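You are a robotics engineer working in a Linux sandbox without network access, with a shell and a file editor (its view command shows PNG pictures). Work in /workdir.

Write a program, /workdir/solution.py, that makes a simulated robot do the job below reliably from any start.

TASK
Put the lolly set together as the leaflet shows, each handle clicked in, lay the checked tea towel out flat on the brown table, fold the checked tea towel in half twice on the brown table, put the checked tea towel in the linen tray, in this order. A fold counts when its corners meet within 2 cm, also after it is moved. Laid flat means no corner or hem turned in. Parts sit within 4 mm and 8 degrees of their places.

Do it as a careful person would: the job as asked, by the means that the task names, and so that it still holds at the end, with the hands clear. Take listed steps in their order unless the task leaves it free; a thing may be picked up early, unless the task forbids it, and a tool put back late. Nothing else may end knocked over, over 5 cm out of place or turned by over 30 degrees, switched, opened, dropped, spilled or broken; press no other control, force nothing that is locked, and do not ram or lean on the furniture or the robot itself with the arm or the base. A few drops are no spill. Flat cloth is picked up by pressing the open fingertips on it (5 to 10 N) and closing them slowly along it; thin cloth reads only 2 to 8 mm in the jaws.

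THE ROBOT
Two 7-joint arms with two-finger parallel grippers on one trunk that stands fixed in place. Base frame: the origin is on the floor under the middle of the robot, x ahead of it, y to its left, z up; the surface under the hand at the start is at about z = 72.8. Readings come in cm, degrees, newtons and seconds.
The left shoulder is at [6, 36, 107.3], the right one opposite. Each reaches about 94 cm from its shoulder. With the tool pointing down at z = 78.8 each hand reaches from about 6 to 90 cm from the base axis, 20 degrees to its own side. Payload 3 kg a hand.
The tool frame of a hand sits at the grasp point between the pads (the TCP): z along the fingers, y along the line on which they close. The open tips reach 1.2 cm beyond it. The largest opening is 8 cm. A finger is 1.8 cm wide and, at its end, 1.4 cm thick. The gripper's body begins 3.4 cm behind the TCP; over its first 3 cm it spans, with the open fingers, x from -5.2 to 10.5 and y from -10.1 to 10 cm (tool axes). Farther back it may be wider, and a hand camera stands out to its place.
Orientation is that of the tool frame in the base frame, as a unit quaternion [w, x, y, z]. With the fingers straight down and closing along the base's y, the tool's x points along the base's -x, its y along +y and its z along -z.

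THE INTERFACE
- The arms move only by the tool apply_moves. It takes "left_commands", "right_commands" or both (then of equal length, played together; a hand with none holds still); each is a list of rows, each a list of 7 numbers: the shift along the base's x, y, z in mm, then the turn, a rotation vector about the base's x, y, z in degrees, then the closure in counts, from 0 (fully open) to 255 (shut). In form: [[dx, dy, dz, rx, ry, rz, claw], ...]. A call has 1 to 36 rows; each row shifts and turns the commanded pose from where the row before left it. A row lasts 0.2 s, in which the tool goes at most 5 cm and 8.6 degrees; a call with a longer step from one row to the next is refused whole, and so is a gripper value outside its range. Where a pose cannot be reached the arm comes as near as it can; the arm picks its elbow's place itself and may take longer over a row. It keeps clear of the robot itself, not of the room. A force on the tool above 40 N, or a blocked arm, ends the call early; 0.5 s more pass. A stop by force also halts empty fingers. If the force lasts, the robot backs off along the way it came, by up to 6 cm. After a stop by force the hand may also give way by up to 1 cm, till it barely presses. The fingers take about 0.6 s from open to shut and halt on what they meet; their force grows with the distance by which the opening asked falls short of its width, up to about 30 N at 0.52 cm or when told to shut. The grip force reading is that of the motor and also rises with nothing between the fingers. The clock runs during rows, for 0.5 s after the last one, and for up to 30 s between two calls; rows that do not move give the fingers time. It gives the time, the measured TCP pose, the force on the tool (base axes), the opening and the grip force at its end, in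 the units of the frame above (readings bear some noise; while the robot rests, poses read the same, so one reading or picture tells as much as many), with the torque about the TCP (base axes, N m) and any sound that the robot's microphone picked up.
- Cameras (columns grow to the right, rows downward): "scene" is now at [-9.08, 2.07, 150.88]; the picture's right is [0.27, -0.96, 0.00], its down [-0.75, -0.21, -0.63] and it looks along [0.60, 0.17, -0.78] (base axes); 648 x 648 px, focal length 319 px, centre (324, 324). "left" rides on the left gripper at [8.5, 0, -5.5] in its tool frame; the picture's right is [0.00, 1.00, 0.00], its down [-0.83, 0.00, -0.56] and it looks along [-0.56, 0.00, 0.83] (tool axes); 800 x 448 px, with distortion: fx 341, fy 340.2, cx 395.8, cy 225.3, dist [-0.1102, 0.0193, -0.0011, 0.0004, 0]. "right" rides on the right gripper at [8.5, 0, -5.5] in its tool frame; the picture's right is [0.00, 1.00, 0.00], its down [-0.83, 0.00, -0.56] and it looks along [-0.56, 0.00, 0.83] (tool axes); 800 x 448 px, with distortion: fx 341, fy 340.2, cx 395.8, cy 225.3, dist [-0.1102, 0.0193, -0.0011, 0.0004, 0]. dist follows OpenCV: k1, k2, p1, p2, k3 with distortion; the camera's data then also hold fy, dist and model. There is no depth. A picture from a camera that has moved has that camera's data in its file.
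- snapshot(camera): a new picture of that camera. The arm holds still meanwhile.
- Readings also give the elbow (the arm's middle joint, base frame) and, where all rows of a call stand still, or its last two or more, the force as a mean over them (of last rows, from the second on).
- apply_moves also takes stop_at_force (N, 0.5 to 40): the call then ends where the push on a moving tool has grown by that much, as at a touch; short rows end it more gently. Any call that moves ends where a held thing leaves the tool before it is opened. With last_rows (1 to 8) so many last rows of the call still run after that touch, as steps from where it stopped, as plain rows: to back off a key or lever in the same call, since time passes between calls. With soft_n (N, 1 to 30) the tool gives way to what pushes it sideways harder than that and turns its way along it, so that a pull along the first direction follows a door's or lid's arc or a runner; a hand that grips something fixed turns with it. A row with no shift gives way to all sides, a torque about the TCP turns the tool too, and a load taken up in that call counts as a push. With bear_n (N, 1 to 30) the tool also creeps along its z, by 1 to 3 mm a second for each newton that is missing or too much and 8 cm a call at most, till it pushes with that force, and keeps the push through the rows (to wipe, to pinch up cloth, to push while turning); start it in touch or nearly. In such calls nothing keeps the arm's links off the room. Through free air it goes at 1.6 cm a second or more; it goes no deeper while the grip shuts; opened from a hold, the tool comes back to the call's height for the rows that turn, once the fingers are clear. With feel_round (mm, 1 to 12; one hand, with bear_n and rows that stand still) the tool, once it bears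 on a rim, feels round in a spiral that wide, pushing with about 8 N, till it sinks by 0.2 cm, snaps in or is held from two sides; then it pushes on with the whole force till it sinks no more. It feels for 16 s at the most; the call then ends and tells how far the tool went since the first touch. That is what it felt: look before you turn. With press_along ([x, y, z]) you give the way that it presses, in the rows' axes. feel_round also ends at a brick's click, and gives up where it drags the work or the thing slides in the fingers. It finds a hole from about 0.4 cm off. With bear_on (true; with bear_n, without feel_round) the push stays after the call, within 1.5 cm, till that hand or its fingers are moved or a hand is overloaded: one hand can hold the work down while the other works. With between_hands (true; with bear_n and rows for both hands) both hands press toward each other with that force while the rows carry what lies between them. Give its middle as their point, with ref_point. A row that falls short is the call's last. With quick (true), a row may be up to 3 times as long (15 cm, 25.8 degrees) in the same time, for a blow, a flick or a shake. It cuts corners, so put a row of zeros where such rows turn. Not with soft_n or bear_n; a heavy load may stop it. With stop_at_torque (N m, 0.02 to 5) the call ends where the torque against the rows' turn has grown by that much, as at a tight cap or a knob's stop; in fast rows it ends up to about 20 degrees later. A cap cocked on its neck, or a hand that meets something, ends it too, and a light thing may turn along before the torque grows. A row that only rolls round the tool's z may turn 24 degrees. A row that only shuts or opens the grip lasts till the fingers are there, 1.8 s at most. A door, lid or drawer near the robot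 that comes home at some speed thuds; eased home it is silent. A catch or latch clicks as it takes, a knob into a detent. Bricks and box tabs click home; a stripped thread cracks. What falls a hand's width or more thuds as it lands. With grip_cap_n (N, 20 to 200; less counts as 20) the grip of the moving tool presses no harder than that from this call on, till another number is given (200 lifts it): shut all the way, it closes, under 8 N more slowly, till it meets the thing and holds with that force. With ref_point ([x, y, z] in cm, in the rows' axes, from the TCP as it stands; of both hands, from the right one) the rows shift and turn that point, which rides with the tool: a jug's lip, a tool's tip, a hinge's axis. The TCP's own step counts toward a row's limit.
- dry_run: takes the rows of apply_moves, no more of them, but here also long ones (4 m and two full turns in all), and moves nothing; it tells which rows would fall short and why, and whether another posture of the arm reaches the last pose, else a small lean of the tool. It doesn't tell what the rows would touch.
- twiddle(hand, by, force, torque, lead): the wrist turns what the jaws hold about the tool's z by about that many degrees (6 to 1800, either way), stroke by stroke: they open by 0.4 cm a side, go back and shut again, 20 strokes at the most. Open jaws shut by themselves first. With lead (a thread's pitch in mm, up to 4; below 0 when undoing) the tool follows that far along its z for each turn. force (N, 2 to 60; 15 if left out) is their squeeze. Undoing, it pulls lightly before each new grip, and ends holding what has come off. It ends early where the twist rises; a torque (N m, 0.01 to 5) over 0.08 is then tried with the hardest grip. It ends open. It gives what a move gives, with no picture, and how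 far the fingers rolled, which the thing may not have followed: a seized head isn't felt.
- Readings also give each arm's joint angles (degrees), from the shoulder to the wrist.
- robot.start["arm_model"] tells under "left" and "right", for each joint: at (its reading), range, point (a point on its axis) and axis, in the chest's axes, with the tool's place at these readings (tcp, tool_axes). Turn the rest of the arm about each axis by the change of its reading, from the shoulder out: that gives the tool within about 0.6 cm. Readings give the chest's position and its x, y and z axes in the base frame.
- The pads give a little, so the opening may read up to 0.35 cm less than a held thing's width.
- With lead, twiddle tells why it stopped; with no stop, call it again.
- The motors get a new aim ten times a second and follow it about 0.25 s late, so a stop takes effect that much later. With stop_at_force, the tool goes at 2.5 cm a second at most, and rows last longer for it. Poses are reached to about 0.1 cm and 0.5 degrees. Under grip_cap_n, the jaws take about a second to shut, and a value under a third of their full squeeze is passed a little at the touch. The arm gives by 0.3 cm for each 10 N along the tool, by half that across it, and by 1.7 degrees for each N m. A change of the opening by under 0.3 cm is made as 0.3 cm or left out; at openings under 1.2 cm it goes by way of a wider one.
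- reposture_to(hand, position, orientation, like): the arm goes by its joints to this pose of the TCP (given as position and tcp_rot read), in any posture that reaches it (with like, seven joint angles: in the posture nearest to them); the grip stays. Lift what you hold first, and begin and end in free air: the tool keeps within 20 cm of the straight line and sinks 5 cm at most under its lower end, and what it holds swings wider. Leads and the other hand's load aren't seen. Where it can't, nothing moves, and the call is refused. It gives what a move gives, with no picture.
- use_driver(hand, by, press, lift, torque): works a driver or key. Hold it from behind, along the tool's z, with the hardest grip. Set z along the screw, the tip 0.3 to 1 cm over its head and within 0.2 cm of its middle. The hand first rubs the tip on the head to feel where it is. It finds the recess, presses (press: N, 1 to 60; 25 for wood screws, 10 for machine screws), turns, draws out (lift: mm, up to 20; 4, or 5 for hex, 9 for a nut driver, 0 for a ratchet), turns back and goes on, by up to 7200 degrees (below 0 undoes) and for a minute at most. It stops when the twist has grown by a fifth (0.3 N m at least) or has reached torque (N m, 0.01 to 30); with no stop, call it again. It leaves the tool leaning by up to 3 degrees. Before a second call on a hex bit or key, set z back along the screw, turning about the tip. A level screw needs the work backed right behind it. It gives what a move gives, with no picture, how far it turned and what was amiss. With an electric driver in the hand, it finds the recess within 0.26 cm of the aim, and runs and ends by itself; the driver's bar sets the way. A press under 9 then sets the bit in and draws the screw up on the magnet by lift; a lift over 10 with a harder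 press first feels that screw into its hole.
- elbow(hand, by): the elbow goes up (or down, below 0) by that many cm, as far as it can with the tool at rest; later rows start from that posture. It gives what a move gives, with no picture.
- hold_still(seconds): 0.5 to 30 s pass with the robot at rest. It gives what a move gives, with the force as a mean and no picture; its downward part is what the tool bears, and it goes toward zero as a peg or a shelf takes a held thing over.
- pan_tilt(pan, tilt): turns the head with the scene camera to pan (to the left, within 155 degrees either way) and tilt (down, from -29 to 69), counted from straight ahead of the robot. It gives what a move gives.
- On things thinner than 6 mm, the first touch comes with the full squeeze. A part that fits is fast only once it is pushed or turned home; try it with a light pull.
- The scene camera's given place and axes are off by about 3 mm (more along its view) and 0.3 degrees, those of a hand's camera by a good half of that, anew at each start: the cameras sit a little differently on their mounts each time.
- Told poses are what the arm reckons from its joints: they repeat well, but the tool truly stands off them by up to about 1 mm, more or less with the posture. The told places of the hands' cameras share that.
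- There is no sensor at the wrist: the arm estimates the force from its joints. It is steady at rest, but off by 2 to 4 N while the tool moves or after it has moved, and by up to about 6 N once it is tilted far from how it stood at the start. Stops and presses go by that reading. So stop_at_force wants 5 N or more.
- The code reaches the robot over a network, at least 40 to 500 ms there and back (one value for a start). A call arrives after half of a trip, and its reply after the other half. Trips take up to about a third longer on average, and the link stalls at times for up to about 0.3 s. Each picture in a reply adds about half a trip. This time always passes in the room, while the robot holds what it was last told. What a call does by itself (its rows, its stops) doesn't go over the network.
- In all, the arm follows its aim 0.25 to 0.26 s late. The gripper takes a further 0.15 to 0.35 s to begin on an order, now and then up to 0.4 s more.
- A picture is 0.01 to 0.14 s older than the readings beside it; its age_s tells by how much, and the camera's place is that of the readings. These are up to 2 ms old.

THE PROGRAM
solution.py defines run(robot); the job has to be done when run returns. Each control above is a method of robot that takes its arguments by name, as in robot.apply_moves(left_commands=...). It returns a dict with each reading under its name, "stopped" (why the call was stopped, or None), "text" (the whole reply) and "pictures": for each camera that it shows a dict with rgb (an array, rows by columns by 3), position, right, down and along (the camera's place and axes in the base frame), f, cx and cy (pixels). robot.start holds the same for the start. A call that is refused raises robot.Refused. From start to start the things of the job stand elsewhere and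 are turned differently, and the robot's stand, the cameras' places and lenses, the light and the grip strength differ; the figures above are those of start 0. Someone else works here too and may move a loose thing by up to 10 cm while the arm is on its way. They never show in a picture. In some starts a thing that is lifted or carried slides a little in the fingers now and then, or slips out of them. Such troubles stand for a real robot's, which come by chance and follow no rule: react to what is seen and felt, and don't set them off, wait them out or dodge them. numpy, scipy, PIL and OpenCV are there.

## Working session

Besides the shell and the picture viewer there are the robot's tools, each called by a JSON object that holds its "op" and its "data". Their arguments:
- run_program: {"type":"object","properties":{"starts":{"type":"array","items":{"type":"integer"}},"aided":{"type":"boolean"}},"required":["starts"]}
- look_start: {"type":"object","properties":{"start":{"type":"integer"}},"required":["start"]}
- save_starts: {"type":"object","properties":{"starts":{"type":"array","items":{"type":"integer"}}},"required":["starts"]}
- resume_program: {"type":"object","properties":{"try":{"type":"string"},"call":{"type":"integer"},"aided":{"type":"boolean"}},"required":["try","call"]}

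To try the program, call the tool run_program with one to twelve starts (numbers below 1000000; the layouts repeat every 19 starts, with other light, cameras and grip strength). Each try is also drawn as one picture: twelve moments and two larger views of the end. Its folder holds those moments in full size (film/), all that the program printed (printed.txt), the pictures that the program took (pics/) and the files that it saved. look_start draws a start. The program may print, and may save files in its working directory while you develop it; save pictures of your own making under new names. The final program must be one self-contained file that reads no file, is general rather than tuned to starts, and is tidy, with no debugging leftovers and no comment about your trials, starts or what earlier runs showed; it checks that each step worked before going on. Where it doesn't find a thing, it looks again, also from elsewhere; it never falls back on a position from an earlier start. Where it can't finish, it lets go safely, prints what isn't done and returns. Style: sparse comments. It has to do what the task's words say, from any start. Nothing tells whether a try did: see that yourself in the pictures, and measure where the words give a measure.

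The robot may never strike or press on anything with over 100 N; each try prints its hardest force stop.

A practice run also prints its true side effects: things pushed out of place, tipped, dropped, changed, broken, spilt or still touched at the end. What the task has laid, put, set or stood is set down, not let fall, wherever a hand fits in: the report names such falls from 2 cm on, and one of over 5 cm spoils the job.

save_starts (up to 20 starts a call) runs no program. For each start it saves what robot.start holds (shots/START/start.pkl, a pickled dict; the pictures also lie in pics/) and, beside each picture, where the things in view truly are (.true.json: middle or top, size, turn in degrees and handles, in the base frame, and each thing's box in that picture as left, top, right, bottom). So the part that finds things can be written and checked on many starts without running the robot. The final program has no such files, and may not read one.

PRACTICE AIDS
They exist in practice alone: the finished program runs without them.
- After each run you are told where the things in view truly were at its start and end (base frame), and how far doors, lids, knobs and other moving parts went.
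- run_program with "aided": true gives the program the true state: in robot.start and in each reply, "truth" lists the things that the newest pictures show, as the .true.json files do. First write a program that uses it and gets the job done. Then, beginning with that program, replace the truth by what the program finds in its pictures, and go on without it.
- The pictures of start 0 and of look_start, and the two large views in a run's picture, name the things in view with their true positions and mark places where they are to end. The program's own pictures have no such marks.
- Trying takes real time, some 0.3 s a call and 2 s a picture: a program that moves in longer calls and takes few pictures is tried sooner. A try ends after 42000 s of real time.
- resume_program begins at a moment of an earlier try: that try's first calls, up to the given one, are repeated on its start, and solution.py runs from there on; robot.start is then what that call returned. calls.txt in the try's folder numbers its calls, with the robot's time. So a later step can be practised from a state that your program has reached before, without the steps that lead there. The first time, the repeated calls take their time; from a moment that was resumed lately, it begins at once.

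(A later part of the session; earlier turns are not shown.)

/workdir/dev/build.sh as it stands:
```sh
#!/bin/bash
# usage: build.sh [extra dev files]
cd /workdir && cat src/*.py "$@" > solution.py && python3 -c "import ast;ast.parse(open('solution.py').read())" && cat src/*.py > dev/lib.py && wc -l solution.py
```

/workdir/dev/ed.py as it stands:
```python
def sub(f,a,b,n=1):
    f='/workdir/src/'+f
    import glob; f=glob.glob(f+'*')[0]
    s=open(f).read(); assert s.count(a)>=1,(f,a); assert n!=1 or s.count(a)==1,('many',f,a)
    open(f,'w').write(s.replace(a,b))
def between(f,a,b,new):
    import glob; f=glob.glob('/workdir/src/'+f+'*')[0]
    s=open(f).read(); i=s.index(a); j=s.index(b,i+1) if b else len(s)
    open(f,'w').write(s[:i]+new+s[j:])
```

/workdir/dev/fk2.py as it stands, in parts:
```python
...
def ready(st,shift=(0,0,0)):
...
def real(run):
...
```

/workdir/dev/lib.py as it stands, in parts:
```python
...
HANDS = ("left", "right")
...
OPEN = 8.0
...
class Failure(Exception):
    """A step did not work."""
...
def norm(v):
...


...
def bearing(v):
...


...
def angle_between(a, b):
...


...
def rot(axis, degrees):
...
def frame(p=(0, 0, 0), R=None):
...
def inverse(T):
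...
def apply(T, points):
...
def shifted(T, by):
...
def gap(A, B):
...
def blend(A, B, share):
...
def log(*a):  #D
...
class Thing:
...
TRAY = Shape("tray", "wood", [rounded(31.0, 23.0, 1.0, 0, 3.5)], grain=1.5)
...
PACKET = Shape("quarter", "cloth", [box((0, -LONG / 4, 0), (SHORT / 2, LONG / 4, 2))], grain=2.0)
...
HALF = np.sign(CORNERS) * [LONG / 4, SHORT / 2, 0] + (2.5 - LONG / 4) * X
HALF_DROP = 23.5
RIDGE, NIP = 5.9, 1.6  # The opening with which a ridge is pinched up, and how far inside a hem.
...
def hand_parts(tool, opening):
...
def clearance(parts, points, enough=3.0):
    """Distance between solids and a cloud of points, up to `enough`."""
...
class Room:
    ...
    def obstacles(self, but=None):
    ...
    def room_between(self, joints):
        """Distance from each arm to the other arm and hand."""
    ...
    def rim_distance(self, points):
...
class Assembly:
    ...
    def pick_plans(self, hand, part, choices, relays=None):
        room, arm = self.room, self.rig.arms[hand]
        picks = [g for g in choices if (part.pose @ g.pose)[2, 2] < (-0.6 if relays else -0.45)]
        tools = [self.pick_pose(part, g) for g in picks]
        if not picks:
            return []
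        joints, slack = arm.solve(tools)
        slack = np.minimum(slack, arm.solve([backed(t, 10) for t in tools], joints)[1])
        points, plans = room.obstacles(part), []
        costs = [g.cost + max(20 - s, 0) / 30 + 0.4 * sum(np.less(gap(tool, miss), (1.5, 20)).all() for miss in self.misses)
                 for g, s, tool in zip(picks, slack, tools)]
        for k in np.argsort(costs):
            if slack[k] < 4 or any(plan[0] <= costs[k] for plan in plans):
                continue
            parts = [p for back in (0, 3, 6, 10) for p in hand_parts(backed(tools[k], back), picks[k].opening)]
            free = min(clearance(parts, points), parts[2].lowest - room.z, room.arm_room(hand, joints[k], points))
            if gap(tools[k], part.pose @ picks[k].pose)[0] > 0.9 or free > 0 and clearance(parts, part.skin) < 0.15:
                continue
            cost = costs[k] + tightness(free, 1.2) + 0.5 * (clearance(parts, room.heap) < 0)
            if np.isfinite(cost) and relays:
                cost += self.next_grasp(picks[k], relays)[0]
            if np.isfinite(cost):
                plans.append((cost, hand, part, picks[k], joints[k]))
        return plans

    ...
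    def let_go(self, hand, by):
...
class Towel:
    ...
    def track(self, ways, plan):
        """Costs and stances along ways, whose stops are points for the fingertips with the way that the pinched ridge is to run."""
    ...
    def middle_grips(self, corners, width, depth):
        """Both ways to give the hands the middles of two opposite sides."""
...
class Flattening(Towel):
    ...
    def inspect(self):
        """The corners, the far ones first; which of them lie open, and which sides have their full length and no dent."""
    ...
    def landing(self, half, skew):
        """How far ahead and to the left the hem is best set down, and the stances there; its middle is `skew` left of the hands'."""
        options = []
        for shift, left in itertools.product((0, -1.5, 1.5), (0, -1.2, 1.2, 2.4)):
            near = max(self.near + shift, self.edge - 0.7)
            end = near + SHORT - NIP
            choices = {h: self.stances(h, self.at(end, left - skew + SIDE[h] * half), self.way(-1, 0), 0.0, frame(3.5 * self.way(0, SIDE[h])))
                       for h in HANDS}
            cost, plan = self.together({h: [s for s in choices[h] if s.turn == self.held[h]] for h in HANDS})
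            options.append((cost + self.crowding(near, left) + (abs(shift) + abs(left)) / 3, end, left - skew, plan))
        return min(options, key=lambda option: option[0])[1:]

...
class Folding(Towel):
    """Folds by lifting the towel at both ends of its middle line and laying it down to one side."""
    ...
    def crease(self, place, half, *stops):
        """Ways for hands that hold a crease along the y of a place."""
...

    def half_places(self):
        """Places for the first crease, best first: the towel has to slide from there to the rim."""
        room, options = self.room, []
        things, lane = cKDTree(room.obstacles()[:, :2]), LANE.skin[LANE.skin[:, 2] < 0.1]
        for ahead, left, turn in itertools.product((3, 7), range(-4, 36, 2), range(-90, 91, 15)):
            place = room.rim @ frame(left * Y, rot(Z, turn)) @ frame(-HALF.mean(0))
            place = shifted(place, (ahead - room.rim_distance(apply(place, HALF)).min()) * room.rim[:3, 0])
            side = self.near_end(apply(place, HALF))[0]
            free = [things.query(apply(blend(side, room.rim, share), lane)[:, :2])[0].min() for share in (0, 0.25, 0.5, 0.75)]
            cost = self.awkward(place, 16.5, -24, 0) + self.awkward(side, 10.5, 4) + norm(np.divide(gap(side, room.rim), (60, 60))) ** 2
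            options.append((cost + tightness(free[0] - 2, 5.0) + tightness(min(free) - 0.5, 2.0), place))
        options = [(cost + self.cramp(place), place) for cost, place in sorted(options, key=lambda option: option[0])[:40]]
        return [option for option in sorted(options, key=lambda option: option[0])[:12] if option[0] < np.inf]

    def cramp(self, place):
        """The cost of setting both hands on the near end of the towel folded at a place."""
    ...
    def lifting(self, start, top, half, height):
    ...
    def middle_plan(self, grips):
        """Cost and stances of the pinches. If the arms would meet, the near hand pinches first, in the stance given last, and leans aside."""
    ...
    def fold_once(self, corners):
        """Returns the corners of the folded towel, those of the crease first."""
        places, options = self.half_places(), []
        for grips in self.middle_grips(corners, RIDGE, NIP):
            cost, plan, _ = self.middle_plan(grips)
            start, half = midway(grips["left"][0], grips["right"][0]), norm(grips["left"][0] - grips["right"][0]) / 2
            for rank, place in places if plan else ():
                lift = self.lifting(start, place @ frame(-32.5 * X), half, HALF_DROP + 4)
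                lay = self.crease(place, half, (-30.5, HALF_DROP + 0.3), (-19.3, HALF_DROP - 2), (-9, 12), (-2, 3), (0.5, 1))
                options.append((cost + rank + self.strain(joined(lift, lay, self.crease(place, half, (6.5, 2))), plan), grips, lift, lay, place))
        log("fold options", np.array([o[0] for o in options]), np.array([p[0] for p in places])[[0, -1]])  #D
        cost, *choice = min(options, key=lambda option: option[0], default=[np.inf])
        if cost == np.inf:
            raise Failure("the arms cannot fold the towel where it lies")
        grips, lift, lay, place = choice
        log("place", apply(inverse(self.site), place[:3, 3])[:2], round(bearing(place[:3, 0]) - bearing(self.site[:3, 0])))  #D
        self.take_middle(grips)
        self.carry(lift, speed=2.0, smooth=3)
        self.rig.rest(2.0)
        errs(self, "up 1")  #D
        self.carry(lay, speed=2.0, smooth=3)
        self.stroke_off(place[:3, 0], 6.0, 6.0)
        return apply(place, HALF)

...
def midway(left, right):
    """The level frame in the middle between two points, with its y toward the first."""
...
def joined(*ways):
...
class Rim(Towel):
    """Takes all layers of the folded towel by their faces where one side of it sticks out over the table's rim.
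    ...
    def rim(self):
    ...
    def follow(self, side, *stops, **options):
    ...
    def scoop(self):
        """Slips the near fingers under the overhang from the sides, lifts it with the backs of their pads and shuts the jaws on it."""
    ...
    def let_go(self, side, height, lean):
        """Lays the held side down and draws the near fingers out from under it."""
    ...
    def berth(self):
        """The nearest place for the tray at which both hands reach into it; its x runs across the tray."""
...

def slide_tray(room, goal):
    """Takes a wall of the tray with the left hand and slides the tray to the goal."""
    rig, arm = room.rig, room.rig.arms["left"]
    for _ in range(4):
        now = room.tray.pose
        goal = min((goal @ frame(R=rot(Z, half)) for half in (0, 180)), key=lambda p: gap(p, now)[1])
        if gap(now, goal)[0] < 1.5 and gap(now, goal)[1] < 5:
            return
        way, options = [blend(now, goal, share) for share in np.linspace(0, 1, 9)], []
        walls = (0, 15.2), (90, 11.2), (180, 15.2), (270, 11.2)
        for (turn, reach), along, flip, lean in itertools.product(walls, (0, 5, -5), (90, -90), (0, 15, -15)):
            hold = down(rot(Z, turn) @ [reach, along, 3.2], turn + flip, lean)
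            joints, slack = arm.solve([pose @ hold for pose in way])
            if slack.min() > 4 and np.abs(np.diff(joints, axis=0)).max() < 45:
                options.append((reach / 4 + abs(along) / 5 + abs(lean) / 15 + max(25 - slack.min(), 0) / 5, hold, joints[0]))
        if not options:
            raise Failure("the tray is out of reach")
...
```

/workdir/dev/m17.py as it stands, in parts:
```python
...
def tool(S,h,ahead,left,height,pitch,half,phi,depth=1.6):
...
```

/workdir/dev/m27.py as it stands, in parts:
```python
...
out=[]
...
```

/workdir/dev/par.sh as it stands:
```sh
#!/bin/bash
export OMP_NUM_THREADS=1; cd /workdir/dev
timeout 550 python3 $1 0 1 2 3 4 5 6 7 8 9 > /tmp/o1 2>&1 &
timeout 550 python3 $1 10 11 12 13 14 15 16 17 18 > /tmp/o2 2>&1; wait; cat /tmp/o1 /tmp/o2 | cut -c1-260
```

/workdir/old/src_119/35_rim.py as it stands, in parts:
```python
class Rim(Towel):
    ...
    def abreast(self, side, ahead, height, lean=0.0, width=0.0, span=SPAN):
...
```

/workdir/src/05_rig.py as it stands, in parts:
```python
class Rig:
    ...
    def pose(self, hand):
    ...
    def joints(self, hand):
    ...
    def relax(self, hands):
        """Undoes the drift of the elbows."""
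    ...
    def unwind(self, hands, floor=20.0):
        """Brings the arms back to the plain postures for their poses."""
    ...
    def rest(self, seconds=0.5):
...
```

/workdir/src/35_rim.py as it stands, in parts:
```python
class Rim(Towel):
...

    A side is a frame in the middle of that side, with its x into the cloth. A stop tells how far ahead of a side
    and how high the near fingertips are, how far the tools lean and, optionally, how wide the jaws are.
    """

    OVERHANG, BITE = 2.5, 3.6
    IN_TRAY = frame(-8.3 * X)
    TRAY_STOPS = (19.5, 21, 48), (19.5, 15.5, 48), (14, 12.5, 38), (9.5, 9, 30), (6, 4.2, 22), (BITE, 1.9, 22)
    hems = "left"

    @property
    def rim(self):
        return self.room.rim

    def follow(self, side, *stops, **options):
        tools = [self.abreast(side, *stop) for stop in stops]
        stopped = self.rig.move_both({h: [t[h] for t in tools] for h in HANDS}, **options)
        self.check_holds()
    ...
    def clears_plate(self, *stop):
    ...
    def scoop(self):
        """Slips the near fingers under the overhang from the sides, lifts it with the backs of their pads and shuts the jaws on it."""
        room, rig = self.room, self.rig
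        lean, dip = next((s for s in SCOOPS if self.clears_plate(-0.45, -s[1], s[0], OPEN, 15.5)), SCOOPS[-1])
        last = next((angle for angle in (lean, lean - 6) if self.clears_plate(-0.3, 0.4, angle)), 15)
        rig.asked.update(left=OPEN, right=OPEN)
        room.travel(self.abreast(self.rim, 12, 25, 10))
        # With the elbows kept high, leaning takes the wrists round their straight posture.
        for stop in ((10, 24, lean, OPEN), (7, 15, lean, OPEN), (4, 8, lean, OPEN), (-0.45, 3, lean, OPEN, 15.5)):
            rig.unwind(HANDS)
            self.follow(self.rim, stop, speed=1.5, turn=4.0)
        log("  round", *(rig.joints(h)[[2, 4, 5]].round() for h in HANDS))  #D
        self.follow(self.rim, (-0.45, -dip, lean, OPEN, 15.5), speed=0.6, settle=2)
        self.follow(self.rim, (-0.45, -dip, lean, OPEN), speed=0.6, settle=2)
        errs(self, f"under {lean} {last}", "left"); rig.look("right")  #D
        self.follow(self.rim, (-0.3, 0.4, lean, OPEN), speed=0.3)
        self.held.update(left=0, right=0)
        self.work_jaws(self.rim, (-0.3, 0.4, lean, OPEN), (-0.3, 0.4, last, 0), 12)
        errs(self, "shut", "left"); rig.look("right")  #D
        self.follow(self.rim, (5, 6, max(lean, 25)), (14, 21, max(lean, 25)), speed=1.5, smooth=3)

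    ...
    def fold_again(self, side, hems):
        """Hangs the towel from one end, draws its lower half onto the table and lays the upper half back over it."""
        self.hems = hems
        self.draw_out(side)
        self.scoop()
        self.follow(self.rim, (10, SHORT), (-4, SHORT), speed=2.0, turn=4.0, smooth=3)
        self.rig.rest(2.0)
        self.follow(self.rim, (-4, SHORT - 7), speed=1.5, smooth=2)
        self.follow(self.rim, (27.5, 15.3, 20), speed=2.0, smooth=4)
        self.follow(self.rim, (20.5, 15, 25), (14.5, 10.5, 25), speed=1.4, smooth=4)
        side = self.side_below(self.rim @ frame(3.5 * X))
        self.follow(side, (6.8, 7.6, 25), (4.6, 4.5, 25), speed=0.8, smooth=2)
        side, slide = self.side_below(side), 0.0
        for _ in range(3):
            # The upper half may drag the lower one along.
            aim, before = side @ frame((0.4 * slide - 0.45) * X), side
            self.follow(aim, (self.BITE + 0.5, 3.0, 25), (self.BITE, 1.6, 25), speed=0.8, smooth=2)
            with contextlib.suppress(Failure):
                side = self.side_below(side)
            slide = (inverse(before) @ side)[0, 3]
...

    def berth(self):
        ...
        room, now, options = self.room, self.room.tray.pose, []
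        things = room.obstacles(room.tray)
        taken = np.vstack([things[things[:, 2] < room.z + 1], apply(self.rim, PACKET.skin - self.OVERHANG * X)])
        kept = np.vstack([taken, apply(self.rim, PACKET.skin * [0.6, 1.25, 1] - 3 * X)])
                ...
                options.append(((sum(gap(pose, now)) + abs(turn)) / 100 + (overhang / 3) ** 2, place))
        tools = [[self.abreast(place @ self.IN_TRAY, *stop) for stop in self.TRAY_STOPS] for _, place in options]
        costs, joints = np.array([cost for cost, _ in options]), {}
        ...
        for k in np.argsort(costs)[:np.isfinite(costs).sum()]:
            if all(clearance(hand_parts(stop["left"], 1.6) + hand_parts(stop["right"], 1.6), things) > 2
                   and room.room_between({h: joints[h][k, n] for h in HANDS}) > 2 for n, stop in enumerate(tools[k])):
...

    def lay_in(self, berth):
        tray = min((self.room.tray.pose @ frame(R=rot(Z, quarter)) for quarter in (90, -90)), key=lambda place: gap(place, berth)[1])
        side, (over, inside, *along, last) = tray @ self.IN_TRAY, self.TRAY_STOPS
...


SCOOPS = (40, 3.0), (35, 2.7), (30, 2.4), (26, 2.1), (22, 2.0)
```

```bash
cd /workdir/dev && cat > t44.py <<'EOF'
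from m27 import *
import copy
Rim.check_packet=lambda *a:None
lib.log=lambda *a: out.append('SW') if 'SWUNG' in a[0] else 0
def lay(self,berth,mode):
    side,(over,inside,*along,last)=berth@self.IN_TRAY,self.TRAY_STOPS
    rig=self.rig; js=[]
    def note(): js.append([rig.joints(h)[[4,5]] for h in HANDS])
    if mode<40:
        self.follow(blend(self.rim,side,0.5),(14,22,mode),speed=2.0,turn=4.0,smooth=2)
    else:
        self.follow(self.rim,(16,22,22),speed=2.0,turn=4.0,smooth=2); rig.unwind(HANDS,np.inf)
        self.follow(side,(14,22,25),speed=2.0,turn=4.0,smooth=2)
        if mode==41: rig.unwind(HANDS,np.inf)
    self.follow(side,over,speed=2.0,turn=4.0,smooth=3); note()
    self.follow(side,inside,speed=0.8,smooth=2,settle=4); note()
    self.follow(side,*along,speed=1.2,smooth=3); note()
    self.let_go(side,*last[1:]); note()
    return '%d,%d>%d,%d'%(*js[1][0],*js[3][0])
for st in map(int,sys.argv[1:]):
    room=ready(st,eval(os.environ.get('SH','(0,0,0)'))); R=Rim(room); out.clear()
    b=R.berth(); room.tray.pose=b@frame(R=rot(Z,90)); R.scoop()
    for mode in (20,27,35,40,41):
        R2=copy.deepcopy(R)
        try: out.append(lay(R2,b,mode))
        except Failure as e: out.append('FAIL')
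    print(st,apply(inverse(room.rim),b[:3,3])[:2],round(bearing(b[:3,0])-bearing(room.rim[:3,0])),*out,sep='  ',flush=True)
EOF
./par.sh t44.py
```

```text
0  [34. 20.]  -20  1,-19>2,19  -23,-20>-18,20  FAIL  30,-21>21,20  30,-21>21,20
1  [28. 30.]  0  -25,-12>-19,27  -32,-11>-24,28  -48,-11>-33,30  -13,-12>-11,26  -13,-12>-11,26
2  [18. 34.]  30  -144,16>-36,12  -144,16>-38,12  -144,15>-41,13  -143,16>-32,11  -140,19>-17,9
3  [30. 14.]  20  -112,18>-26,17  -112,19>-27,17  -112,20>-28,18  -112,16>-24,17  -112,16>-24,17
4  [32. 34.]  0  -28,-12>-22,26  -38,-12>-29,28  -59,-11>-39,31  5,-12>4,24  5,-12>4,24
5  [20. 36.]  40  -130,20>-23,11  -129,20>-23,11  -130,20>-23,11  -130,20>-23,11  -130,20>-23,11
6  [34. 12.]  10  -120,9>-20,18  -119,12>-22,18  -119,13>-24,18  -125,4>-164,-33  -125,4>-164,-33
7  [26. 32.]  0  -18,-12>-14,25  -25,-12>-20,26  -42,-12>-31,28  -5,-13>-4,24  -5,-13>-4,24
8  [20. 34.]  30  -145,16>-122,-31  -145,16>-123,-31  -145,15>-125,-30  -144,16>-120,-33  -140,19>-22,8
9  [26. 32.]  40  -127,24>-37,11  -126,24>-37,11  -127,24>-37,11  -127,24>-38,11  -126,26>-28,9
10  [36.  2.]  -20  -14,-15>-12,23  -34,-16>-26,25  -68,-21>-41,30  9,-15>7,23  9,-15>7,23
11  [30. 14.]  20  -113,21>-21,17  -113,21>-22,17  -113,22>-22,17  -113,20>-21,17  -113,23>-22,17
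12  [22. 34.]  0  -27,-11>-21,27  -33,-11>-25,28  -46,-11>-33,30  4,-12>3,25  4,-12>3,25
13  [32. 12.]  10  -61,-14>-24,24  -98,-3>-26,24  -101,4>-28,25  -37,-14>-18,23  -37,-14>-18,23
14  [26. 32.]  0  -18,-12>-14,26  -26,-12>-20,27  -42,-11>-30,29  -5,-12>-4,25  -5,-12>-4,25
15  [26. 34.]  0  -22,-10>-17,27  -29,-10>-23,28  -44,-9>-32,30  -9,-10>-8,26  -9,-10>-8,26
16  [28. 30.]  0  -24,-10>-19,27  -32,-9>-25,28  -47,-9>-34,31  -10,-10>-9,26  -10,-10>-9,26
17  [36. 16.]  -20  -13,-12>-11,25  -28,-12>-22,26  -56,-12>-38,31  5,-12>4,24  5,-12>4,24
18  [28. 32.]  0  -17,-11>-14,27  -25,-11>-20,27  -42,-10>-30,30  -5,-11>-4,26  -5,-11>-4,26
```

```bash
cd /workdir/dev && grep -n -A14 "def ready" m27.py fk2.py | cut -c1-220; python3 - <<'EOF'
s=open('t44.py').read()
a=s.index("    if mode<40:"); b=s.index("    self.let_go")
s=s[:a]+'''    self.follow(blend(self.rim,side,0.5),(14,22,22),speed=2.0,turn=4.0,smooth=2)
    if mode: rig.unwind(HANDS,np.inf)
    self.follow(side,over,speed=2.0,turn=4.0,smooth=3); note()
    if mode: rig.relax(HANDS)
    self.follow(side,inside,speed=0.8,smooth=2,settle=4); note()
    if mode==2:
        for stop in along:
            self.follow(side,stop,speed=1.2,smooth=3); rig.unwind(HANDS,np.inf)
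    else: self.follow(side,*along,speed=1.2,smooth=3)
    note()
'''+s[b:]
s=s.replace("(20,27,35,40,41)","(0,1,2)").replace("return '%d,%d>%d,%d'%(*js[1][0],*js[3][0])","return '%d,%d>%d,%d r%d'%(*js[1][0],*js[3][0],rig.robot.rep-R.rig.robot.rep)")
open('t44.py','w').write(s)
EOF
for sh in "(0,0,0)" "(-5,3,0)" "(5,-3,0)"; do SH=$sh ./par.sh t44.py | grep -E "FAIL|Fail|-1[0-9][0-9],"; echo; done
```

```text
fk2.py:17:def ready(st,shift=(0,0,0)):
fk2.py-18-    room=fake_room(st); room.loose=[]; rig=room.rig; rig.robot.floor={h:.2 for h in HANDS}
fk2.py-19-    for t in [room.table]+room.things(): t.pose=shifted(t.pose,np.array(shift,float))
fk2.py-20-    A=Assembly(room); room.seated={k:Thing(s,A.seat(k)) for k,(s,_) in enumerate(SEATS)}
fk2.py-21-    for _ in range(3):
fk2.py-22-        if not A.make_room(): break
fk2.py-23-        room.park()
fk2.py-24-    room.tray=Thing(TRAY_WALLS,room.tray.pose); room.rim=room.rim_site(); room.heap=np.zeros((0,3))
fk2.py-25-    return room
fk2.py-26-def real(run):
fk2.py-27-    d=load_room(run).d; r=FakeRobot(0); r.start.update(d['start']); r.arms={h:Arm(r.start,h) for h in HANDS}
fk2.py-28-    r.q={h:np.array(r.start[h+'_joint angles']) for h in HANDS}; r.T={h:read_pose(r.start,h) for h in HANDS}
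fk2.py-29-    rig=Rig(r); rig.mounts=d['mounts']; room=load_room(run,rig); room.park(); r.floor={h:.2 for h in HANDS}
fk2.py-30-    room.tray=Thing(TRAY_WALLS,room.tray.pose); room.rim=room.rim_site(); room.heap=np.zeros((0,3)); return room
fk2.py-31-FakeRobot.dry_run=lambda s,**k:dict(text='every row is in reach')
2  [18. 34.]  30  -144,16>-37,12 r0  -141,18>-21,9 r2  -141,18>-21,9 r2
3  [30. 14.]  20  -112,18>-27,17 r0  -112,18>-27,17 r2  -112,18>-27,17 r2
5  [20. 36.]  40  -130,20>-23,11 r0  -130,20>-23,11 r0  -130,20>-23,11 r1
6  [34. 12.]  10  -120,10>-20,18 r0  -118,16>-27,19 r2  -118,16>0,16 r11
8  [20. 34.]  30  -145,16>-122,-31 r0  -141,19>-23,8 r2  -141,19>-23,8 r2
9  [26. 32.]  40  -127,24>-37,11 r0  -126,26>-28,10 r1  -126,26>-28,10 r2
11  [30. 14.]  20  -113,21>-21,17 r0  -113,21>-21,17 r1  -113,21>-21,17 r1
13  [32. 12.]  10  -68,-15>-25,24 r0  -104,11>-33,26 r4  -104,11>-13,22 r8

0  [30. 16.]  30  -113,26>-27,15 r0  -113,26>-27,15 r1  -113,26>-27,15 r1
2  [22. 34.]  30  -145,16>-40,12 r0  -141,19>-20,9 r1  -141,19>-20,9 r2
3  [26. 26.]  20  -143,18>-32,9 r0  -143,18>-32,9 r0  -143,18>-25,8 r2
5  [22. 38.]  40  -142,17>-29,10 r0  -138,20>-20,9 r1  -138,20>-20,9 r2
6  [34.  6.]  10  -116,16>-21,17 r0  -116,16>-21,17 r0  -116,16>-8,16 r4
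8  [24. 34.]  30  -146,16>-129,-28 r0  -141,20>-22,7 r1  -141,20>-22,7 r2
9  [30. 34.]  40  -131,23>-42,11 r0  -130,26>-26,8 r1  -130,26>-34,9 r3
11  [28. 26.]  20  -141,17>-40,14 r0  -140,18>-28,12 r2  -140,18>-28,12 r3
13  [28. 20.]  30  -109,22>-24,17 r0  -109,22>-24,17 r1  -109,22>-24,17 r1
18  [22. 32.]  40  -115,18>-23,17 r0  -115,18>-23,17 r1  -115,18>-23,17 r1

0  [30. 12.]  10  -115,7>-25,20 r0  -114,15>-32,21 r2  -114,15>-10,18 r6
3  [32.  6.]  10  -92,4>-27,24 r0  -100,16>-35,26 r3  -100,16>-19,23 r5
8  [28. 20.]  30  -102,18>-29,22 r0  -102,18>-29,22 r1  -102,18>-29,22 r1
9  [24. 30.]  40  -120,24>-30,12 r0  -120,24>-30,12 r1  -120,24>-30,12 r1
    raise Failure("there is no place for the tray within both arms' reach")
lib.Failure: there is no place for the tray within both arms' reach
```

```bash
cd /workdir/dev && cat > t45.py <<'EOF'
from m27 import *
import glob,re
lib.log=lambda *a: out.append('%.1f'%a[1]) if a[0]=='berth' else 0
for st in map(int,sys.argv[1:]):
    out.clear(); seen=set()
    for d in sorted(glob.glob('/workdir/runs/*_start*/room*.pkl'),key=lambda p:-int(p.split('/')[3].split('_')[0])):
        run=d.split('/')[3]; n=int(run.split('start')[1])
        if n%19!=st or n in seen or int(run.split('_')[0])<95: continue
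        seen.add(n)
        try: room=real(run)
        except Exception as e: continue
        out.append(' %d(%.0f,%.0f)'%(n,*room.rim[:2,3]))
        try: Rim(room).berth()
        except Failure: out.append('NONE')
    print(st,'base %.0f'%ready(st).rim[0,3],*out,flush=True)
EOF
./par.sh t45.py
```

```text
0 base 36  95(33,5) 1.4  76(34,5) 1.6  57(33,5) 1.7  38(33,4) 1.3  19(32,5) 1.4  0(36,4) 1.7
1 base 40  96(42,2) 1.1  58(40,-4) 1.0  39(31,-2) 0.9  20(31,-3) 0.9  1(40,-4) 1.0
2 base 35  97(37,0) 0.9  78(36,1) 0.8  40(34,0) 0.8  21(36,1) 0.8  2(36,1) 0.8
3 base 36  98(36,4) 1.1  79(42,5) 1.2  60(43,6) 1.2  3(36,4) 1.1  22(42,5) 1.2
4 base 33  80(35,-5) 0.9  61(35,-5) 1.0  42(36,-5) 0.9  23(34,-4) 0.9  4(33,-4) 0.9
5 base 30  81(41,-2) 1.1  43(40,-2) 1.1  24(33,-4) 1.0  5(30,-3) 0.9
6 base 33  101(33,5) 1.2  63(32,4) 1.3  44(33,5) 1.4  25(32,5) 1.4  6(33,6) 1.4
7 base 41  64(41,-5) 0.9  45(40,-5) 1.0  26(39,-5) 1.0  7(41,-4) 1.0
8 base 34  103(36,-1) 1.0  84(35,-0) 1.0  65(35,-1) 1.0  27(34,-0) 1.0  8(34,-0) 0.9
9 base 26  104(36,-0) 1.1  85(27,-0) 1.0  47(41,-0) 1.1  28(26,-0) 0.9  9(26,-0) 0.9
10 base 37  86(36,14) 1.6  67(37,14) 2.1  48(38,16) NONE  29(36,15) 1.6  10(37,14) 2.0
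11 base 33  87(33,4) 0.9  68(33,4) 1.0  49(35,10) 1.0  30(33,4) 1.0  11(33,4) 1.0
12 base 43  69(43,-7) 0.8  50(42,-6) 0.8  31(43,-6) 0.8  12(43,-6) 0.8
13 base 40  89(39,3) 1.2  32(39,3) 1.3  13(40,3) 1.3
14 base 40  90(41,-6) 0.9  52(41,-6) 0.9  33(41,-5) 0.9  14(40,-5) 0.9
15 base 40  72(31,-4) 0.9  34(31,-4) 0.9  15(40,-6) 0.9
16 base 38  92(47,2) 1.2  73(41,-3) 1.1  54(42,6) 1.0  35(42,2) 1.1  16(38,-6) 1.0
17 base 38  93(37,4) 1.2  74(37,4) 1.2  36(37,4) 1.3  17(38,3) 1.2
18 base 39  94(37,-4) 0.9  75(37,-4) 0.9  56(37,-4) 0.9  37(37,-4) 0.9  18(39,-5) 0.9
```

```bash
cd /workdir/dev && ls -d ../runs/*_start48 ../runs/*_start86 && cat > t46.py <<'EOF'
from m27 import *
import glob
run=sorted(glob.glob('/workdir/runs/*_start48/room*.pkl'),key=lambda p:-int(p.split('/')[3].split('_')[0]))[0].split('/')[3]
room=real(run); R=Rim(room)
print(room.rim.round(2))
for n in ('tray','leaflet','stand','block'): t=getattr(room,n); print(n,apply(inverse(room.rim),t.pose[:3,3]),round(bearing(t.pose[:3,0])))
lib.log=lambda *a: print(*a) if a[0]=='berth' else 0
for stops in (R.TRAY_STOPS,((17.5,21,42),(17.5,15.8,42))+R.TRAY_STOPS[2:],((12.5, 22, 35), (16.0, 16.0, 35))+R.TRAY_STOPS[2:]):
    R.TRAY_STOPS=stops
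    try: R.berth()
    except Failure as e: print(e)
EOF
python3 t46.py
```

```text
../runs/111_start48
../runs/118_start86
[[ 0.97 -0.23  0.   37.91]
 [ 0.23  0.97  0.   15.78]
 [ 0.    0.    1.   73.89]
 [ 0.    0.    0.    1.  ]]
tray [28.8  54.45 -0.  ] 29
leaflet [ 61.08 -31.14   0.  ] 16
stand [ 30.22 -47.01   0.  ] 171
block [ 26.81 -25.33  -0.11] 115
there is no place for the tray within both arms' reach
there is no place for the tray within both arms' reach
there is no place for the tray within both arms' reach
```

```bash
cd /workdir/dev && python3 sm.py 111 48 | cut -c1-400; grep -E "berth|felt|room" ../runs/111_start48/log.txt | cut -c1-160; cat >> t46.py <<'EOF'
import inspect,textwrap
src=textwrap.dedent(inspect.getsource(Rim.berth))
src=src.replace("    for k in np.argsort(costs)","""    print(len(options),np.isfinite(costs).sum())
    for k in np.argsort(costs)[:min(12,np.isfinite(costs).sum())]: print(apply(inverse(self.rim), options[k][1][:3, 3])[:2], round(bearing(options[k][1][:3,0])-bearing(self.rim[:3,0])), np.array([clearance(hand_parts(stop["left"], 1.6) + hand_parts(stop["right"], 1.6), things) for stop in tools[k]]), np.array([room.room_between({h: joints[h][k, n] for h in HANDS}) for n in range(len(tools[k]))]))
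    for k in np.argsort(costs)""")
exec(src,lib.__dict__)
R=Rim(room)
try: lib.berth(R)
except Failure: pass
EOF
python3 t46.py | tail -14
```

```text
start48 1392r h41 h54 s57 t49 c552 [1.5 1.4 1.8 1.8] I t39 c581 [1.4 1.4 1.4 1.4] I t39 c610 [1.4 1.4 10.8 10.8] I t39 c640 [7.1 7.1 6.2 6.2] I t34 c672 [1.9 1.5 4.0 4.0] I t39 c703 [1.4 1.0 3.5 3.5] I t39 c732 [.6 .2 2.9 2.9] c739 !T does not come to lie flat 4058r
    h52
[164 367s 471r] TROUBLE a mould has to be put down where there is more room
[293 655s 852r] TROUBLE a handle has to be put down where there is more room
[459 1071s 1386r] room 25.9
[473 1106s 1414r] felt -1.83 -1.3 [37.91 15.78 73.89]
    do_job(room)
    put_towel_away(room)
    corners = Spreading(room).spread()
[[ 0.97 -0.23  0.   37.91]
 [ 0.23  0.97  0.   15.78]
 [ 0.    0.    1.   73.89]
 [ 0.    0.    0.    1.  ]]
tray [28.8  54.45 -0.  ] 29
leaflet [ 61.08 -31.14   0.  ] 16
stand [ 30.22 -47.01   0.  ] 171
block [ 26.81 -25.33  -0.11] 115
there is no place for the tray within both arms' reach
there is no place for the tray within both arms' reach
there is no place for the tray within both arms' reach
1053 0
```

```bash
cd /workdir/dev && grep -n -A8 "^def clearance" ../src/*.py | cut -c1-200; grep -n "^PACKET\|^TRAY\|^LANE\|^HALF" ../src/*.py | cut -c1-220; cat > e.py <<'EOF'
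from ed import *
between('35','''        things = room.obstacles(room.tray)
''','''        tools = [[self.abreast(place''','''        things, room.heap = room.obstacles(room.tray), apply(self.rim, PACKET.skin - self.OVERHANG * X)
        kept = np.vstack([things[things[:, 2] < room.z + 1], room.heap, apply(self.rim, PACKET.skin * [0.6, 1.25, 1] - 3 * X)])
        for ahead, left, turn in itertools.product(range(12, 40, 2), range(-4, 44, 2), range(-30, 41, 10)):
            place = self.rim @ frame((ahead, left, 0), rot(Z, turn))
            pose = turned_like(place, now, (90, -90))
            overhang = max(-room.rim_distance(apply(pose, TRAY.corners)).min(), 0)
            if overhang < 3 and clearance([Thing(TRAY, pose)], kept) > 2.5:
                options.append(((sum(gap(pose, now)) + abs(turn)) / 100 + (overhang / 3) ** 2, place))
''')
between('35','''            if all(clearance(hand_parts(stop["left"]''','''        raise Failure("there is no place''','''            place = options[k][1]
            if tray_way(room, turned_like(place, now, (90, -90)))[0] >= 1.5 and all(
                    clearance(hand_parts(stop["left"], 1.6) + hand_parts(stop["right"], 1.6), things) > 2
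                    and room.room_between({h: joints[h][k, n] for h in HANDS}) > 2 for n, stop in enumerate(tools[k])):
                log("berth", costs[k], apply(inverse(self.rim), options[k][1][:3, 3])[:2], round(gap(options[k][1], self.rim)[1]))  #D
                return place
''')
between('35','''        tray = min((self.room.tray.pose''','''        self.rig.rest(2.0)
        self.follow(side, inside''','''        side, (over, inside, *along, last) = turned_like(self.room.tray.pose, berth, (90, -90)) @ self.IN_TRAY, self.TRAY_STOPS
        self.scoop()
        self.follow(blend(self.rim, side, 0.5), (14, 22, 22), speed=2.0, turn=4.0, smooth=2)
        self.rig.unwind(HANDS, np.inf)
        self.follow(side, over, speed=2.0, turn=4.0, smooth=3)
        self.rig.relax(HANDS)
''')
sub('35','''

SCOOPS = (40, 3.0), (35, 2.7), (30, 2.4), (26, 2.1), (22, 2.0)
''','')
sub('35','''    hems = "left"
''','''    SCOOPS = (40, 3.0), (35, 2.7), (30, 2.4), (26, 2.1), (22, 2.0)
    hems = "left"
''')
sub('35','s for s in SCOOPS if self.clears_plate(-0.45, -s[1], s[0], OPEN, 15.5)), SCOOPS[-1])','s for s in self.SCOOPS if self.clears_plate(-0.45, -s[1], s[0], OPEN, 15.5)), self.SCOOPS[-1])')
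sub('36','''def slide_tray(room, goal):''','''def turned_like(pose, model, turns):
    return min((pose @ frame(R=rot(Z, turn)) for turn in turns), key=lambda turned: gap(turned, model)[1])


def tray_way(room, goal):
    """The room on the straightest way along which the tray slides to the goal clear of all else, and that way."""
    things, ahead, ways = room.obstacles(room.tray), room.table.pose[:3, 0], []
    taken = np.vstack([things[things[:, 2] < room.z + 1], room.heap])
    for bulge in (0, 3, 6, 9):
        way = [shifted(blend(room.tray.pose, goal, share), bulge * np.sin(np.pi * share) * ahead) for share in np.linspace(0, 1, 9)]
        ways.append((clearance([Thing(TRAY, pose) for pose in way[1:-1]], taken, 1.5), way))
    return max(ways, key=lambda way: way[0])


def slide_tray(room, goal):''')
sub('36','''        goal = min((goal @ frame(R=rot(Z, half)) for half in (0, 180)), key=lambda p: gap(p, now)[1])
''','''        goal = turned_like(goal, now, (0, 180))
''')
sub('36','''way, options = [blend(now, goal, share) for share in np.linspace(0, 1, 9)], []''','''way, options = tray_way(room, goal)[1], []''')
EOF
python3 e.py; tail -5 ../src/35_rim.py; ./build.sh; ./par.sh t45.py
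```

```text
../src/12_models.py:68:def clearance(parts, points, enough=3.0):
../src/12_models.py-69-    """Distance between solids and a cloud of points, up to `enough`."""
../src/12_models.py-70-    for part in parts:
../src/12_models.py-71-        local = apply(inverse(part.pose), points)
../src/12_models.py-72-        for hull in part.shape.hulls:
../src/12_models.py-73-            reach = max(enough, 0.0)
../src/12_models.py-74-            near = ((local > hull.corners.min(0) - reach) & (local < hull.corners.max(0) + reach)).all(1)
../src/12_models.py-75-            if near.any():
../src/12_models.py-76-                enough = min(enough, float(hull.distance(local[near]).min()))
../src/12_models.py:20:TRAY = Shape("tray", "wood", [rounded(31.0, 23.0, 1.0, 0, 3.5)], grain=1.5)
../src/12_models.py:21:TRAY_WALLS = Shape("tray", "wood", [box((s * 14.9, -11.5, 0), (s * 15.5, 11.5, 3.5)) for s in (-1, 1)]
../src/12_models.py:30:LANE = Shape("half", "cloth", [box((0, -LONG / 4, 0), (SHORT, LONG / 4, 2))], grain=2.0)
../src/12_models.py:31:PACKET = Shape("quarter", "cloth", [box((0, -LONG / 4, 0), (SHORT / 2, LONG / 4, 2))], grain=2.0)
../src/12_models.py:33:HALF = np.sign(CORNERS) * [LONG / 4, SHORT / 2, 0] + (2.5 - LONG / 4) * X
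../src/12_models.py:34:HALF_DROP = 23.5
../src/12_models.py:36:TRAY_FLOOR = 0.6
        self.follow(side, *along, speed=1.2, smooth=3)
        self.let_go(side, *last[1:])
        self.check_packet(side, TRAY_FLOOR, 1.65, 2.9)


3037 solution.py
0 base 36  95(33,5) 1.4  76(34,5) 1.6  57(33,5) 1.7  38(33,4) 1.3  19(32,5) 1.4  0(36,4) 1.7
1 base 40  96(42,2) 1.1  58(40,-4) 1.0  39(31,-2) 0.9  20(31,-3) 0.9  1(40,-4) 1.0
2 base 35  97(37,0) 0.9  78(36,1) 0.8  40(34,0) 0.8  21(36,1) 0.8  2(36,1) 0.8
3 base 36  98(36,4) 1.1  79(42,5) 1.2  60(43,6) 1.2  3(36,4) 1.1  22(42,5) 1.2
4 base 33  80(35,-5) 0.9  61(35,-5) 1.0  42(36,-5) 0.9  23(34,-4) 0.9  4(33,-4) 0.9
5 base 30  81(41,-2) 1.1  43(40,-2) 1.1  24(33,-4) 1.0  5(30,-3) 0.9
6 base 33  101(33,5) 1.2  63(32,4) 1.2  44(33,5) 1.2  25(32,5) 1.4  6(33,6) 1.2
7 base 41  64(41,-5) 0.9  45(40,-5) 1.0  26(39,-5) 1.0  7(41,-4) 1.0
8 base 34  103(36,-1) 1.0  84(35,-0) 1.0  65(35,-1) 1.0  27(34,-0) 1.0  8(34,-0) 0.9
9 base 26  104(36,-0) 1.1  85(27,-0) 1.0  47(41,-0) 1.1  28(26,-0) 0.9  9(26,-0) 0.9
10 base 37  86(36,14) 1.6  67(37,14) 1.6  48(38,16) 1.7  29(36,15) 1.6  10(37,14) 1.6
11 base 33  87(33,4) 0.9  68(33,4) 1.0  49(35,10) 1.0  30(33,4) 1.0  11(33,4) 1.0
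12 base 43  69(43,-7) 0.8  50(42,-6) 0.8  31(43,-6) 0.8  12(43,-6) 0.8
13 base 40  89(39,3) 1.2  32(39,3) 1.3  13(40,3) 1.3
14 base 40  90(41,-6) 0.9  52(41,-6) 0.9  33(41,-5) 0.9  14(40,-5) 0.9
15 base 40  72(31,-4) 0.9  34(31,-4) 0.9  15(40,-6) 0.9
16 base 38  92(47,2) 1.1  73(41,-3) 1.1  54(42,6) 1.0  35(42,2) 1.1  16(38,-6) 1.0
17 base 38  93(37,4) 1.2  74(37,4) 1.2  36(37,4) 1.3  17(38,3) 1.2
18 base 39  94(37,-4) 0.9  75(37,-4) 0.9  56(37,-4) 0.9  37(37,-4) 0.9  18(39,-5) 0.9
```

```bash
cd /workdir/dev && python3 sm.py 119 92 | cut -c1-330; grep -E "fold options|\] place" ../runs/119_start92/log.txt | cut -c1-220; cat > t47.py <<'EOF'
from m27 import *
import re
for a in sys.argv[1:]:
    run,call=a.split(':'); room=real(run); F=Folding(room); out.clear()
    L=open(f'/workdir/runs/{run}/log.txt').read().split('\n')
    m=[l for l in L if '] measured' in l and int(l.split()[0][1:])<=int(call)][-1]
    c=apply(F.site,np.array([list(map(float,p.split(',')))+[.2] for p in m.split('measured')[1].split()[:4]]))
    print(c[:,:2].ravel())
    for cost,p in F.half_places(): print(round(cost,1),apply(inverse(room.rim),p[:3,3])[:2],round(bearing(p[:3,0])-bearing(room.rim[:3,0])),round(F.cramp(p),1),end=' | ')
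    for g in F.middle_grips(c,RIDGE,NIP):
        cost,p,_=F.middle_plan(g); print(run,round(cost,1),p and [(round(angle_between(s.tool[:3,2],-Z)),s.turn) for s in p.values()],bearing(midway(g['left'][0],g['right'][0])[:3,0]))
    try: F.fold_once(c)
    except Failure as e: out.append(str(e)+str([f.name+str(f.lineno) for f in traceback.extract_tb(e.__traceback__)][1:]))
    print(*out)
EOF
```

```text
start92 629r c313 !a handle has to be put down where th 647r
    h44 h52 s57 t49 t49 c580 [-.0 .7 .3 1.4 .3 10.2 .9 9.8] I t41 c615 [.5 .3 .4 .3 .1 .1 .2 .3] c649 FOLD1[.1 1.5 -.8 .2 1.1] 1.2 1.8 c650 !the first fold is askew 2118r
    h36 h40 h53 s57 t49 t49 c781 [-.0 .1 -.1 1.8 .5 10.8 1.5 12.7] I t41 c816 [.4 .1 .1 1.0 .4 .2 .2 .7] I t41 c850 [.5 .1 .2 .6 1.1 .2 .3 .7] c885 FOLD1[-.3 .5 -.3 .4 .4] 0.9 0.6 c925 !a corner of T is not where it should 3870r
    h29 h56 s57 t49 t49 c1042 [-.1 -.0 .0 1.0 .3 10.4 .9 9.2] I t41 c1077 [.5 -.0 .1 .6 .1 .2 .1 .2] c1111 FOLD1[-.3 .4 -.5 .3 .6] 0.9 0.3 c1112 !there is no clear way for the arms 4982r
    h35 h33 h54 s57 t49 t49 c1245 [.4 .4 .7 1.1 .5 8.0 .9 7.8] I
[621 1313.7s 1917r] fold options [ inf  inf 7.57 7.86  inf 7.94  inf  inf  inf  inf 8.82  inf] [2.52 3.94]
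[621 1313.7s 1917r] place [ 4.87 -4.03] -24
[856 1944.3s 3436r] fold options [ inf  inf 8.6  8.89  inf 8.97  inf  inf  inf  inf 9.84  inf] [2.52 3.94]
[856 1944.3s 3436r] place [ 4.91 -4.11] -24
[1083 2548.3s 4818r] fold options [ inf  inf 6.97 7.26  inf 7.34  inf  inf  inf  inf 8.21  inf] [2.52 3.94]
[1083 2548.3s 4818r] place [ 4.91 -4.11] -24
```

```bash
cd /workdir/dev && python3 t47.py 119_start92:1100 2>&1 | cut -c1-900; python3 v15.py 648 119_92:1077:s
```

```text
[ 87.86  29.14  82.09 -21.94  47.11 -17.96  52.37  33.07]
2.7 [21.9  10.35] 90 0 | 2.8 [21.9   8.35] 90 0 | 3.2 [21.9  12.35] 90 0 | 3.8 [21.9  14.35] 90 0 | 4.1 [25.9   8.35] 90 0 | 4.2 [25.9  10.35] 90 0 | 4.2 [27.3 12. ] 75 0 | 4.4 [27.3 14. ] 75 0 | 4.4 [27.3 10. ] 75 0 | 4.5 [21.9  16.35] 90 0 | 4.7 [33.14  6.83] -30 0.6 | 4.7 [33.14  4.82] -30 0.7 | 119_start92 3.2 [(25, 0), (17, 0)] -96.40405380609866
119_start92 inf None 83.59594619390134
the arms cannot fold the towel where it lies['fold_once2667']
```

View /workdir/dev/a.png

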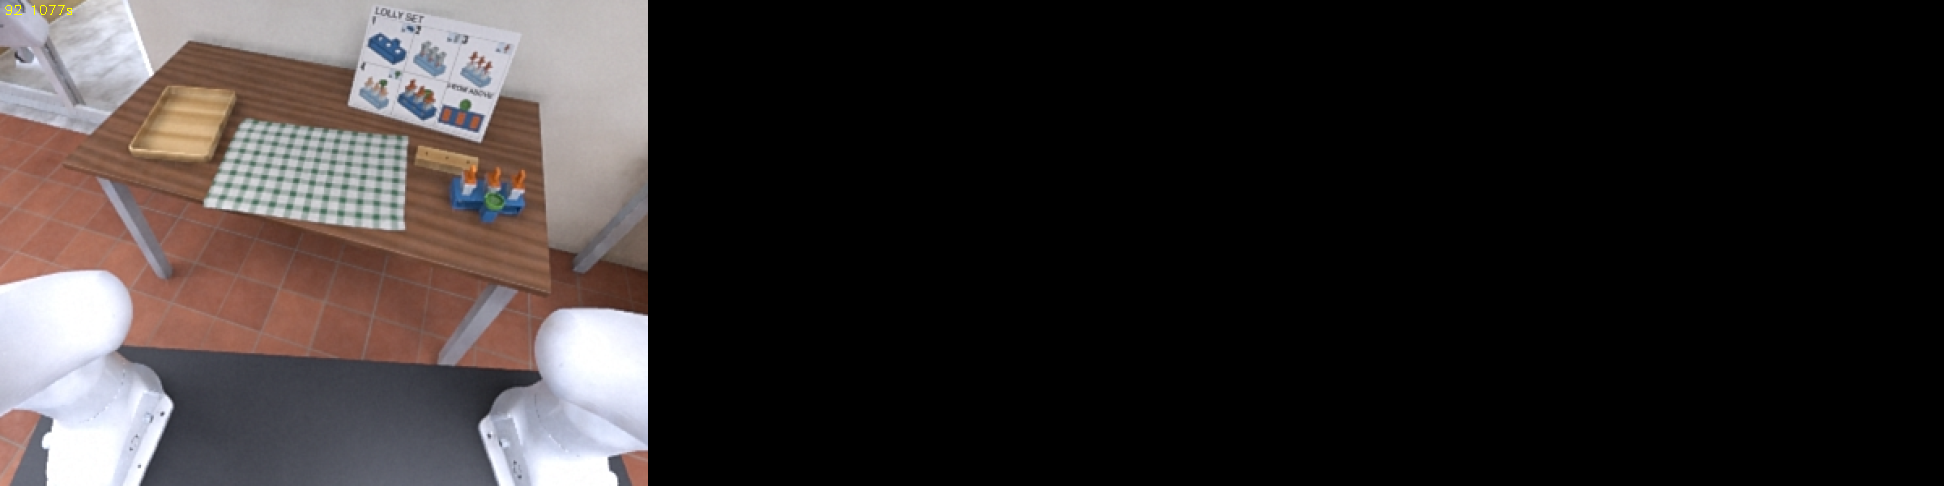

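```bash
cd /workdir/dev && cat > e.py <<'EOF'
from ed import *
sub('34','''    def half_places(self):
        """Places for the first crease, best first: the towel has to slide from there to the rim."""''','''    def half_places(self, start):
        """Places for the crease that is picked up at `start`, best first: the towel has to slide from there to the rim."""''')
sub('34','''        for ahead, left, turn in itertools.product((3, 7), range(-4, 36, 2), range(-90, 91, 15)):
''','''        turns = [turn for turn in range(-90, 91, 10) if gap(room.rim @ frame(R=rot(Z, turn)), start)[1] < 125]
        for ahead, left, turn in itertools.product((3, 7), range(-4, 36, 2), turns):
''')
sub('34','''        places, options = self.half_places(), []
''','''        options = []
''')
sub('34','for rank, place in places if plan else ():','for rank, place in self.half_places(start) if plan else ():')
sub('34',', np.array([p[0] for p in places])[[0, -1]])',')')
EOF
python3 e.py; ./build.sh; python3 - <<'EOF'
s=open('t47.py').read()
s=s.replace("    for cost,p in F.half_places():","    for cost,p in F.half_places(frame(R=rot(Z,-96))):")
s=s.replace("for a in sys.argv","l0=lib.log\nlib.log=lambda *a: print(*a) if a[0] in('place','fold options') else l0(*a)\nfor a in sys.argv")
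open('t47.py','w').write(s)
EOF
python3 t47.py 119_start92:1100 2>&1 | cut -c1-900
```

```text
3038 solution.py
[ 87.86  29.14  82.09 -21.94  47.11 -17.96  52.37  33.07]
4.7 [33.14  6.83] -30 0.6 | 4.7 [33.14  4.82] -30 0.7 | 4.8 [33.35  5.35] -40 0 | 4.9 [33.35  3.35] -40 0.0 | 5.0 [33.35  1.35] -40 0.0 | 5.2 [33.35 -0.65] -40 0.1 | 5.3 [33.14  2.82] -30 0.9 | 5.3 [33.35  7.35] -40 0 | 5.3 [33.14  8.83] -30 0.4 | 5.3 [31.13  7.04] -60 0 | 5.4 [32.67  4.07] -50 0 | 5.4 [32.67  6.07] -50 0 | 119_start92 3.2 [(25, 0), (17, 0)] -96.40405380609866
119_start92 inf None 83.59594619390134
fold options [inf inf inf inf inf inf inf inf inf inf inf inf]
the arms cannot fold the towel where it lies['fold_once2668']
```

```bash
cd /workdir/dev && cat > t48.py <<'EOF'
from m27 import *
run,call=sys.argv[1].split(':'); room=real(run); F=Folding(room); out.clear()
L=open(f'/workdir/runs/{run}/log.txt').read().split('\n')
m=[l for l in L if '] measured' in l and int(l.split()[0][1:])<=int(call)][-1]
c=apply(F.site,np.array([list(map(float,p.split(',')))+[.2] for p in m.split('measured')[1].split()[:4]]))
g=F.middle_grips(c,RIDGE,NIP)[0]; cost,plan,_=F.middle_plan(g)
start, half = midway(g["left"][0], g["right"][0]), norm(g["left"][0] - g["right"][0]) / 2
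print(room.rim[:3,3],bearing(room.rim[:3,0]))
for turn in (-90,-70,-50,-40,-30,-20,-10):
    row=[]
    for left in (-8,-4,0,4,8,12,16):
        place = room.rim @ frame(left * Y, rot(Z, turn)) @ frame(-HALF.mean(0))
        place = shifted(place, (float(sys.argv[2]) - room.rim_distance(apply(place, HALF)).min()) * room.rim[:3, 0])
        lift = F.lifting(start, place @ frame(-32.5 * X), half, HALF_DROP + 4)
        lay = F.crease(place, half, (-30.5, HALF_DROP + 0.3), (-19.3, HALF_DROP - 2), (-9, 12), (-2, 3), (0.5, 1))
        cs=[]
        try:
            for cst,_ in F.track(joined(lift, lay, F.crease(place, half, (6.5, 2))), plan): cs.append(cst)
            row.append('%4.1f'%np.mean(cs))
        except Failure: row.append('  #%d'%len(cs))
        row[-1]+='/%.1f'%F.cramp(place)
    print(turn,*row,flush=True)
EOF
timeout 500 python3 t48.py 119_start92:1100 3 > /tmp/a1 & timeout 500 python3 t48.py 119_start92:1100 1 > /tmp/a2; wait; cat /tmp/a1 /tmp/a2
```

```text
[46.62  1.88 72.48] -14.999999999999998
-90   #8/0.0   #8/0.0   #8/0.0   #4/0.0   #9/0.0   #10/0.0   #4/0.0
-70   #8/0.0   #8/0.0   #8/0.0   #8/0.0   #8/0.0   #8/0.0   #8/0.0
-50   #8/0.1   #8/0.0   #8/0.0   #8/0.0   #8/0.0   #8/0.0   #8/0.0
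-40   #8/1.2   #8/0.7   #8/0.4   #8/0.1   #8/0.0   #9/0.0   #9/0.0
-30   #9/inf   #9/inf   #9/inf   #9/1.3   #9/0.9   #9/0.6   #9/0.3
-20   #10/inf   #10/inf   #10/inf   #10/inf   #10/inf   #10/inf   #10/1.7
-10   #10/inf   #10/inf   #10/inf  0.7/inf  0.7/inf  0.7/inf  0.6/inf
[46.62  1.88 72.48] -14.999999999999998
-90   #8/0.0   #8/0.0   #9/0.0   #10/0.0  4.0/0.0  3.5/0.0  3.7/0.0
-70   #8/0.0   #8/0.0   #8/0.0   #8/0.0   #8/0.0   #9/0.0   #9/0.0
-50   #8/0.0   #8/0.0   #8/0.0   #8/0.0   #8/0.0   #9/0.0   #9/0.0
-40   #8/1.1   #8/0.6   #9/0.3   #9/0.1   #9/0.0   #9/0.0   #9/0.0
-30   #9/inf   #9/inf   #10/1.7   #10/1.2   #10/0.8   #10/0.5   #10/0.2
-20   #10/inf   #10/inf   #10/inf   #10/inf   #10/inf  0.9/inf   #10/1.5
-10   #10/inf   #10/inf   #10/inf  0.6/inf  0.6/inf  0.6/inf  0.6/inf
```

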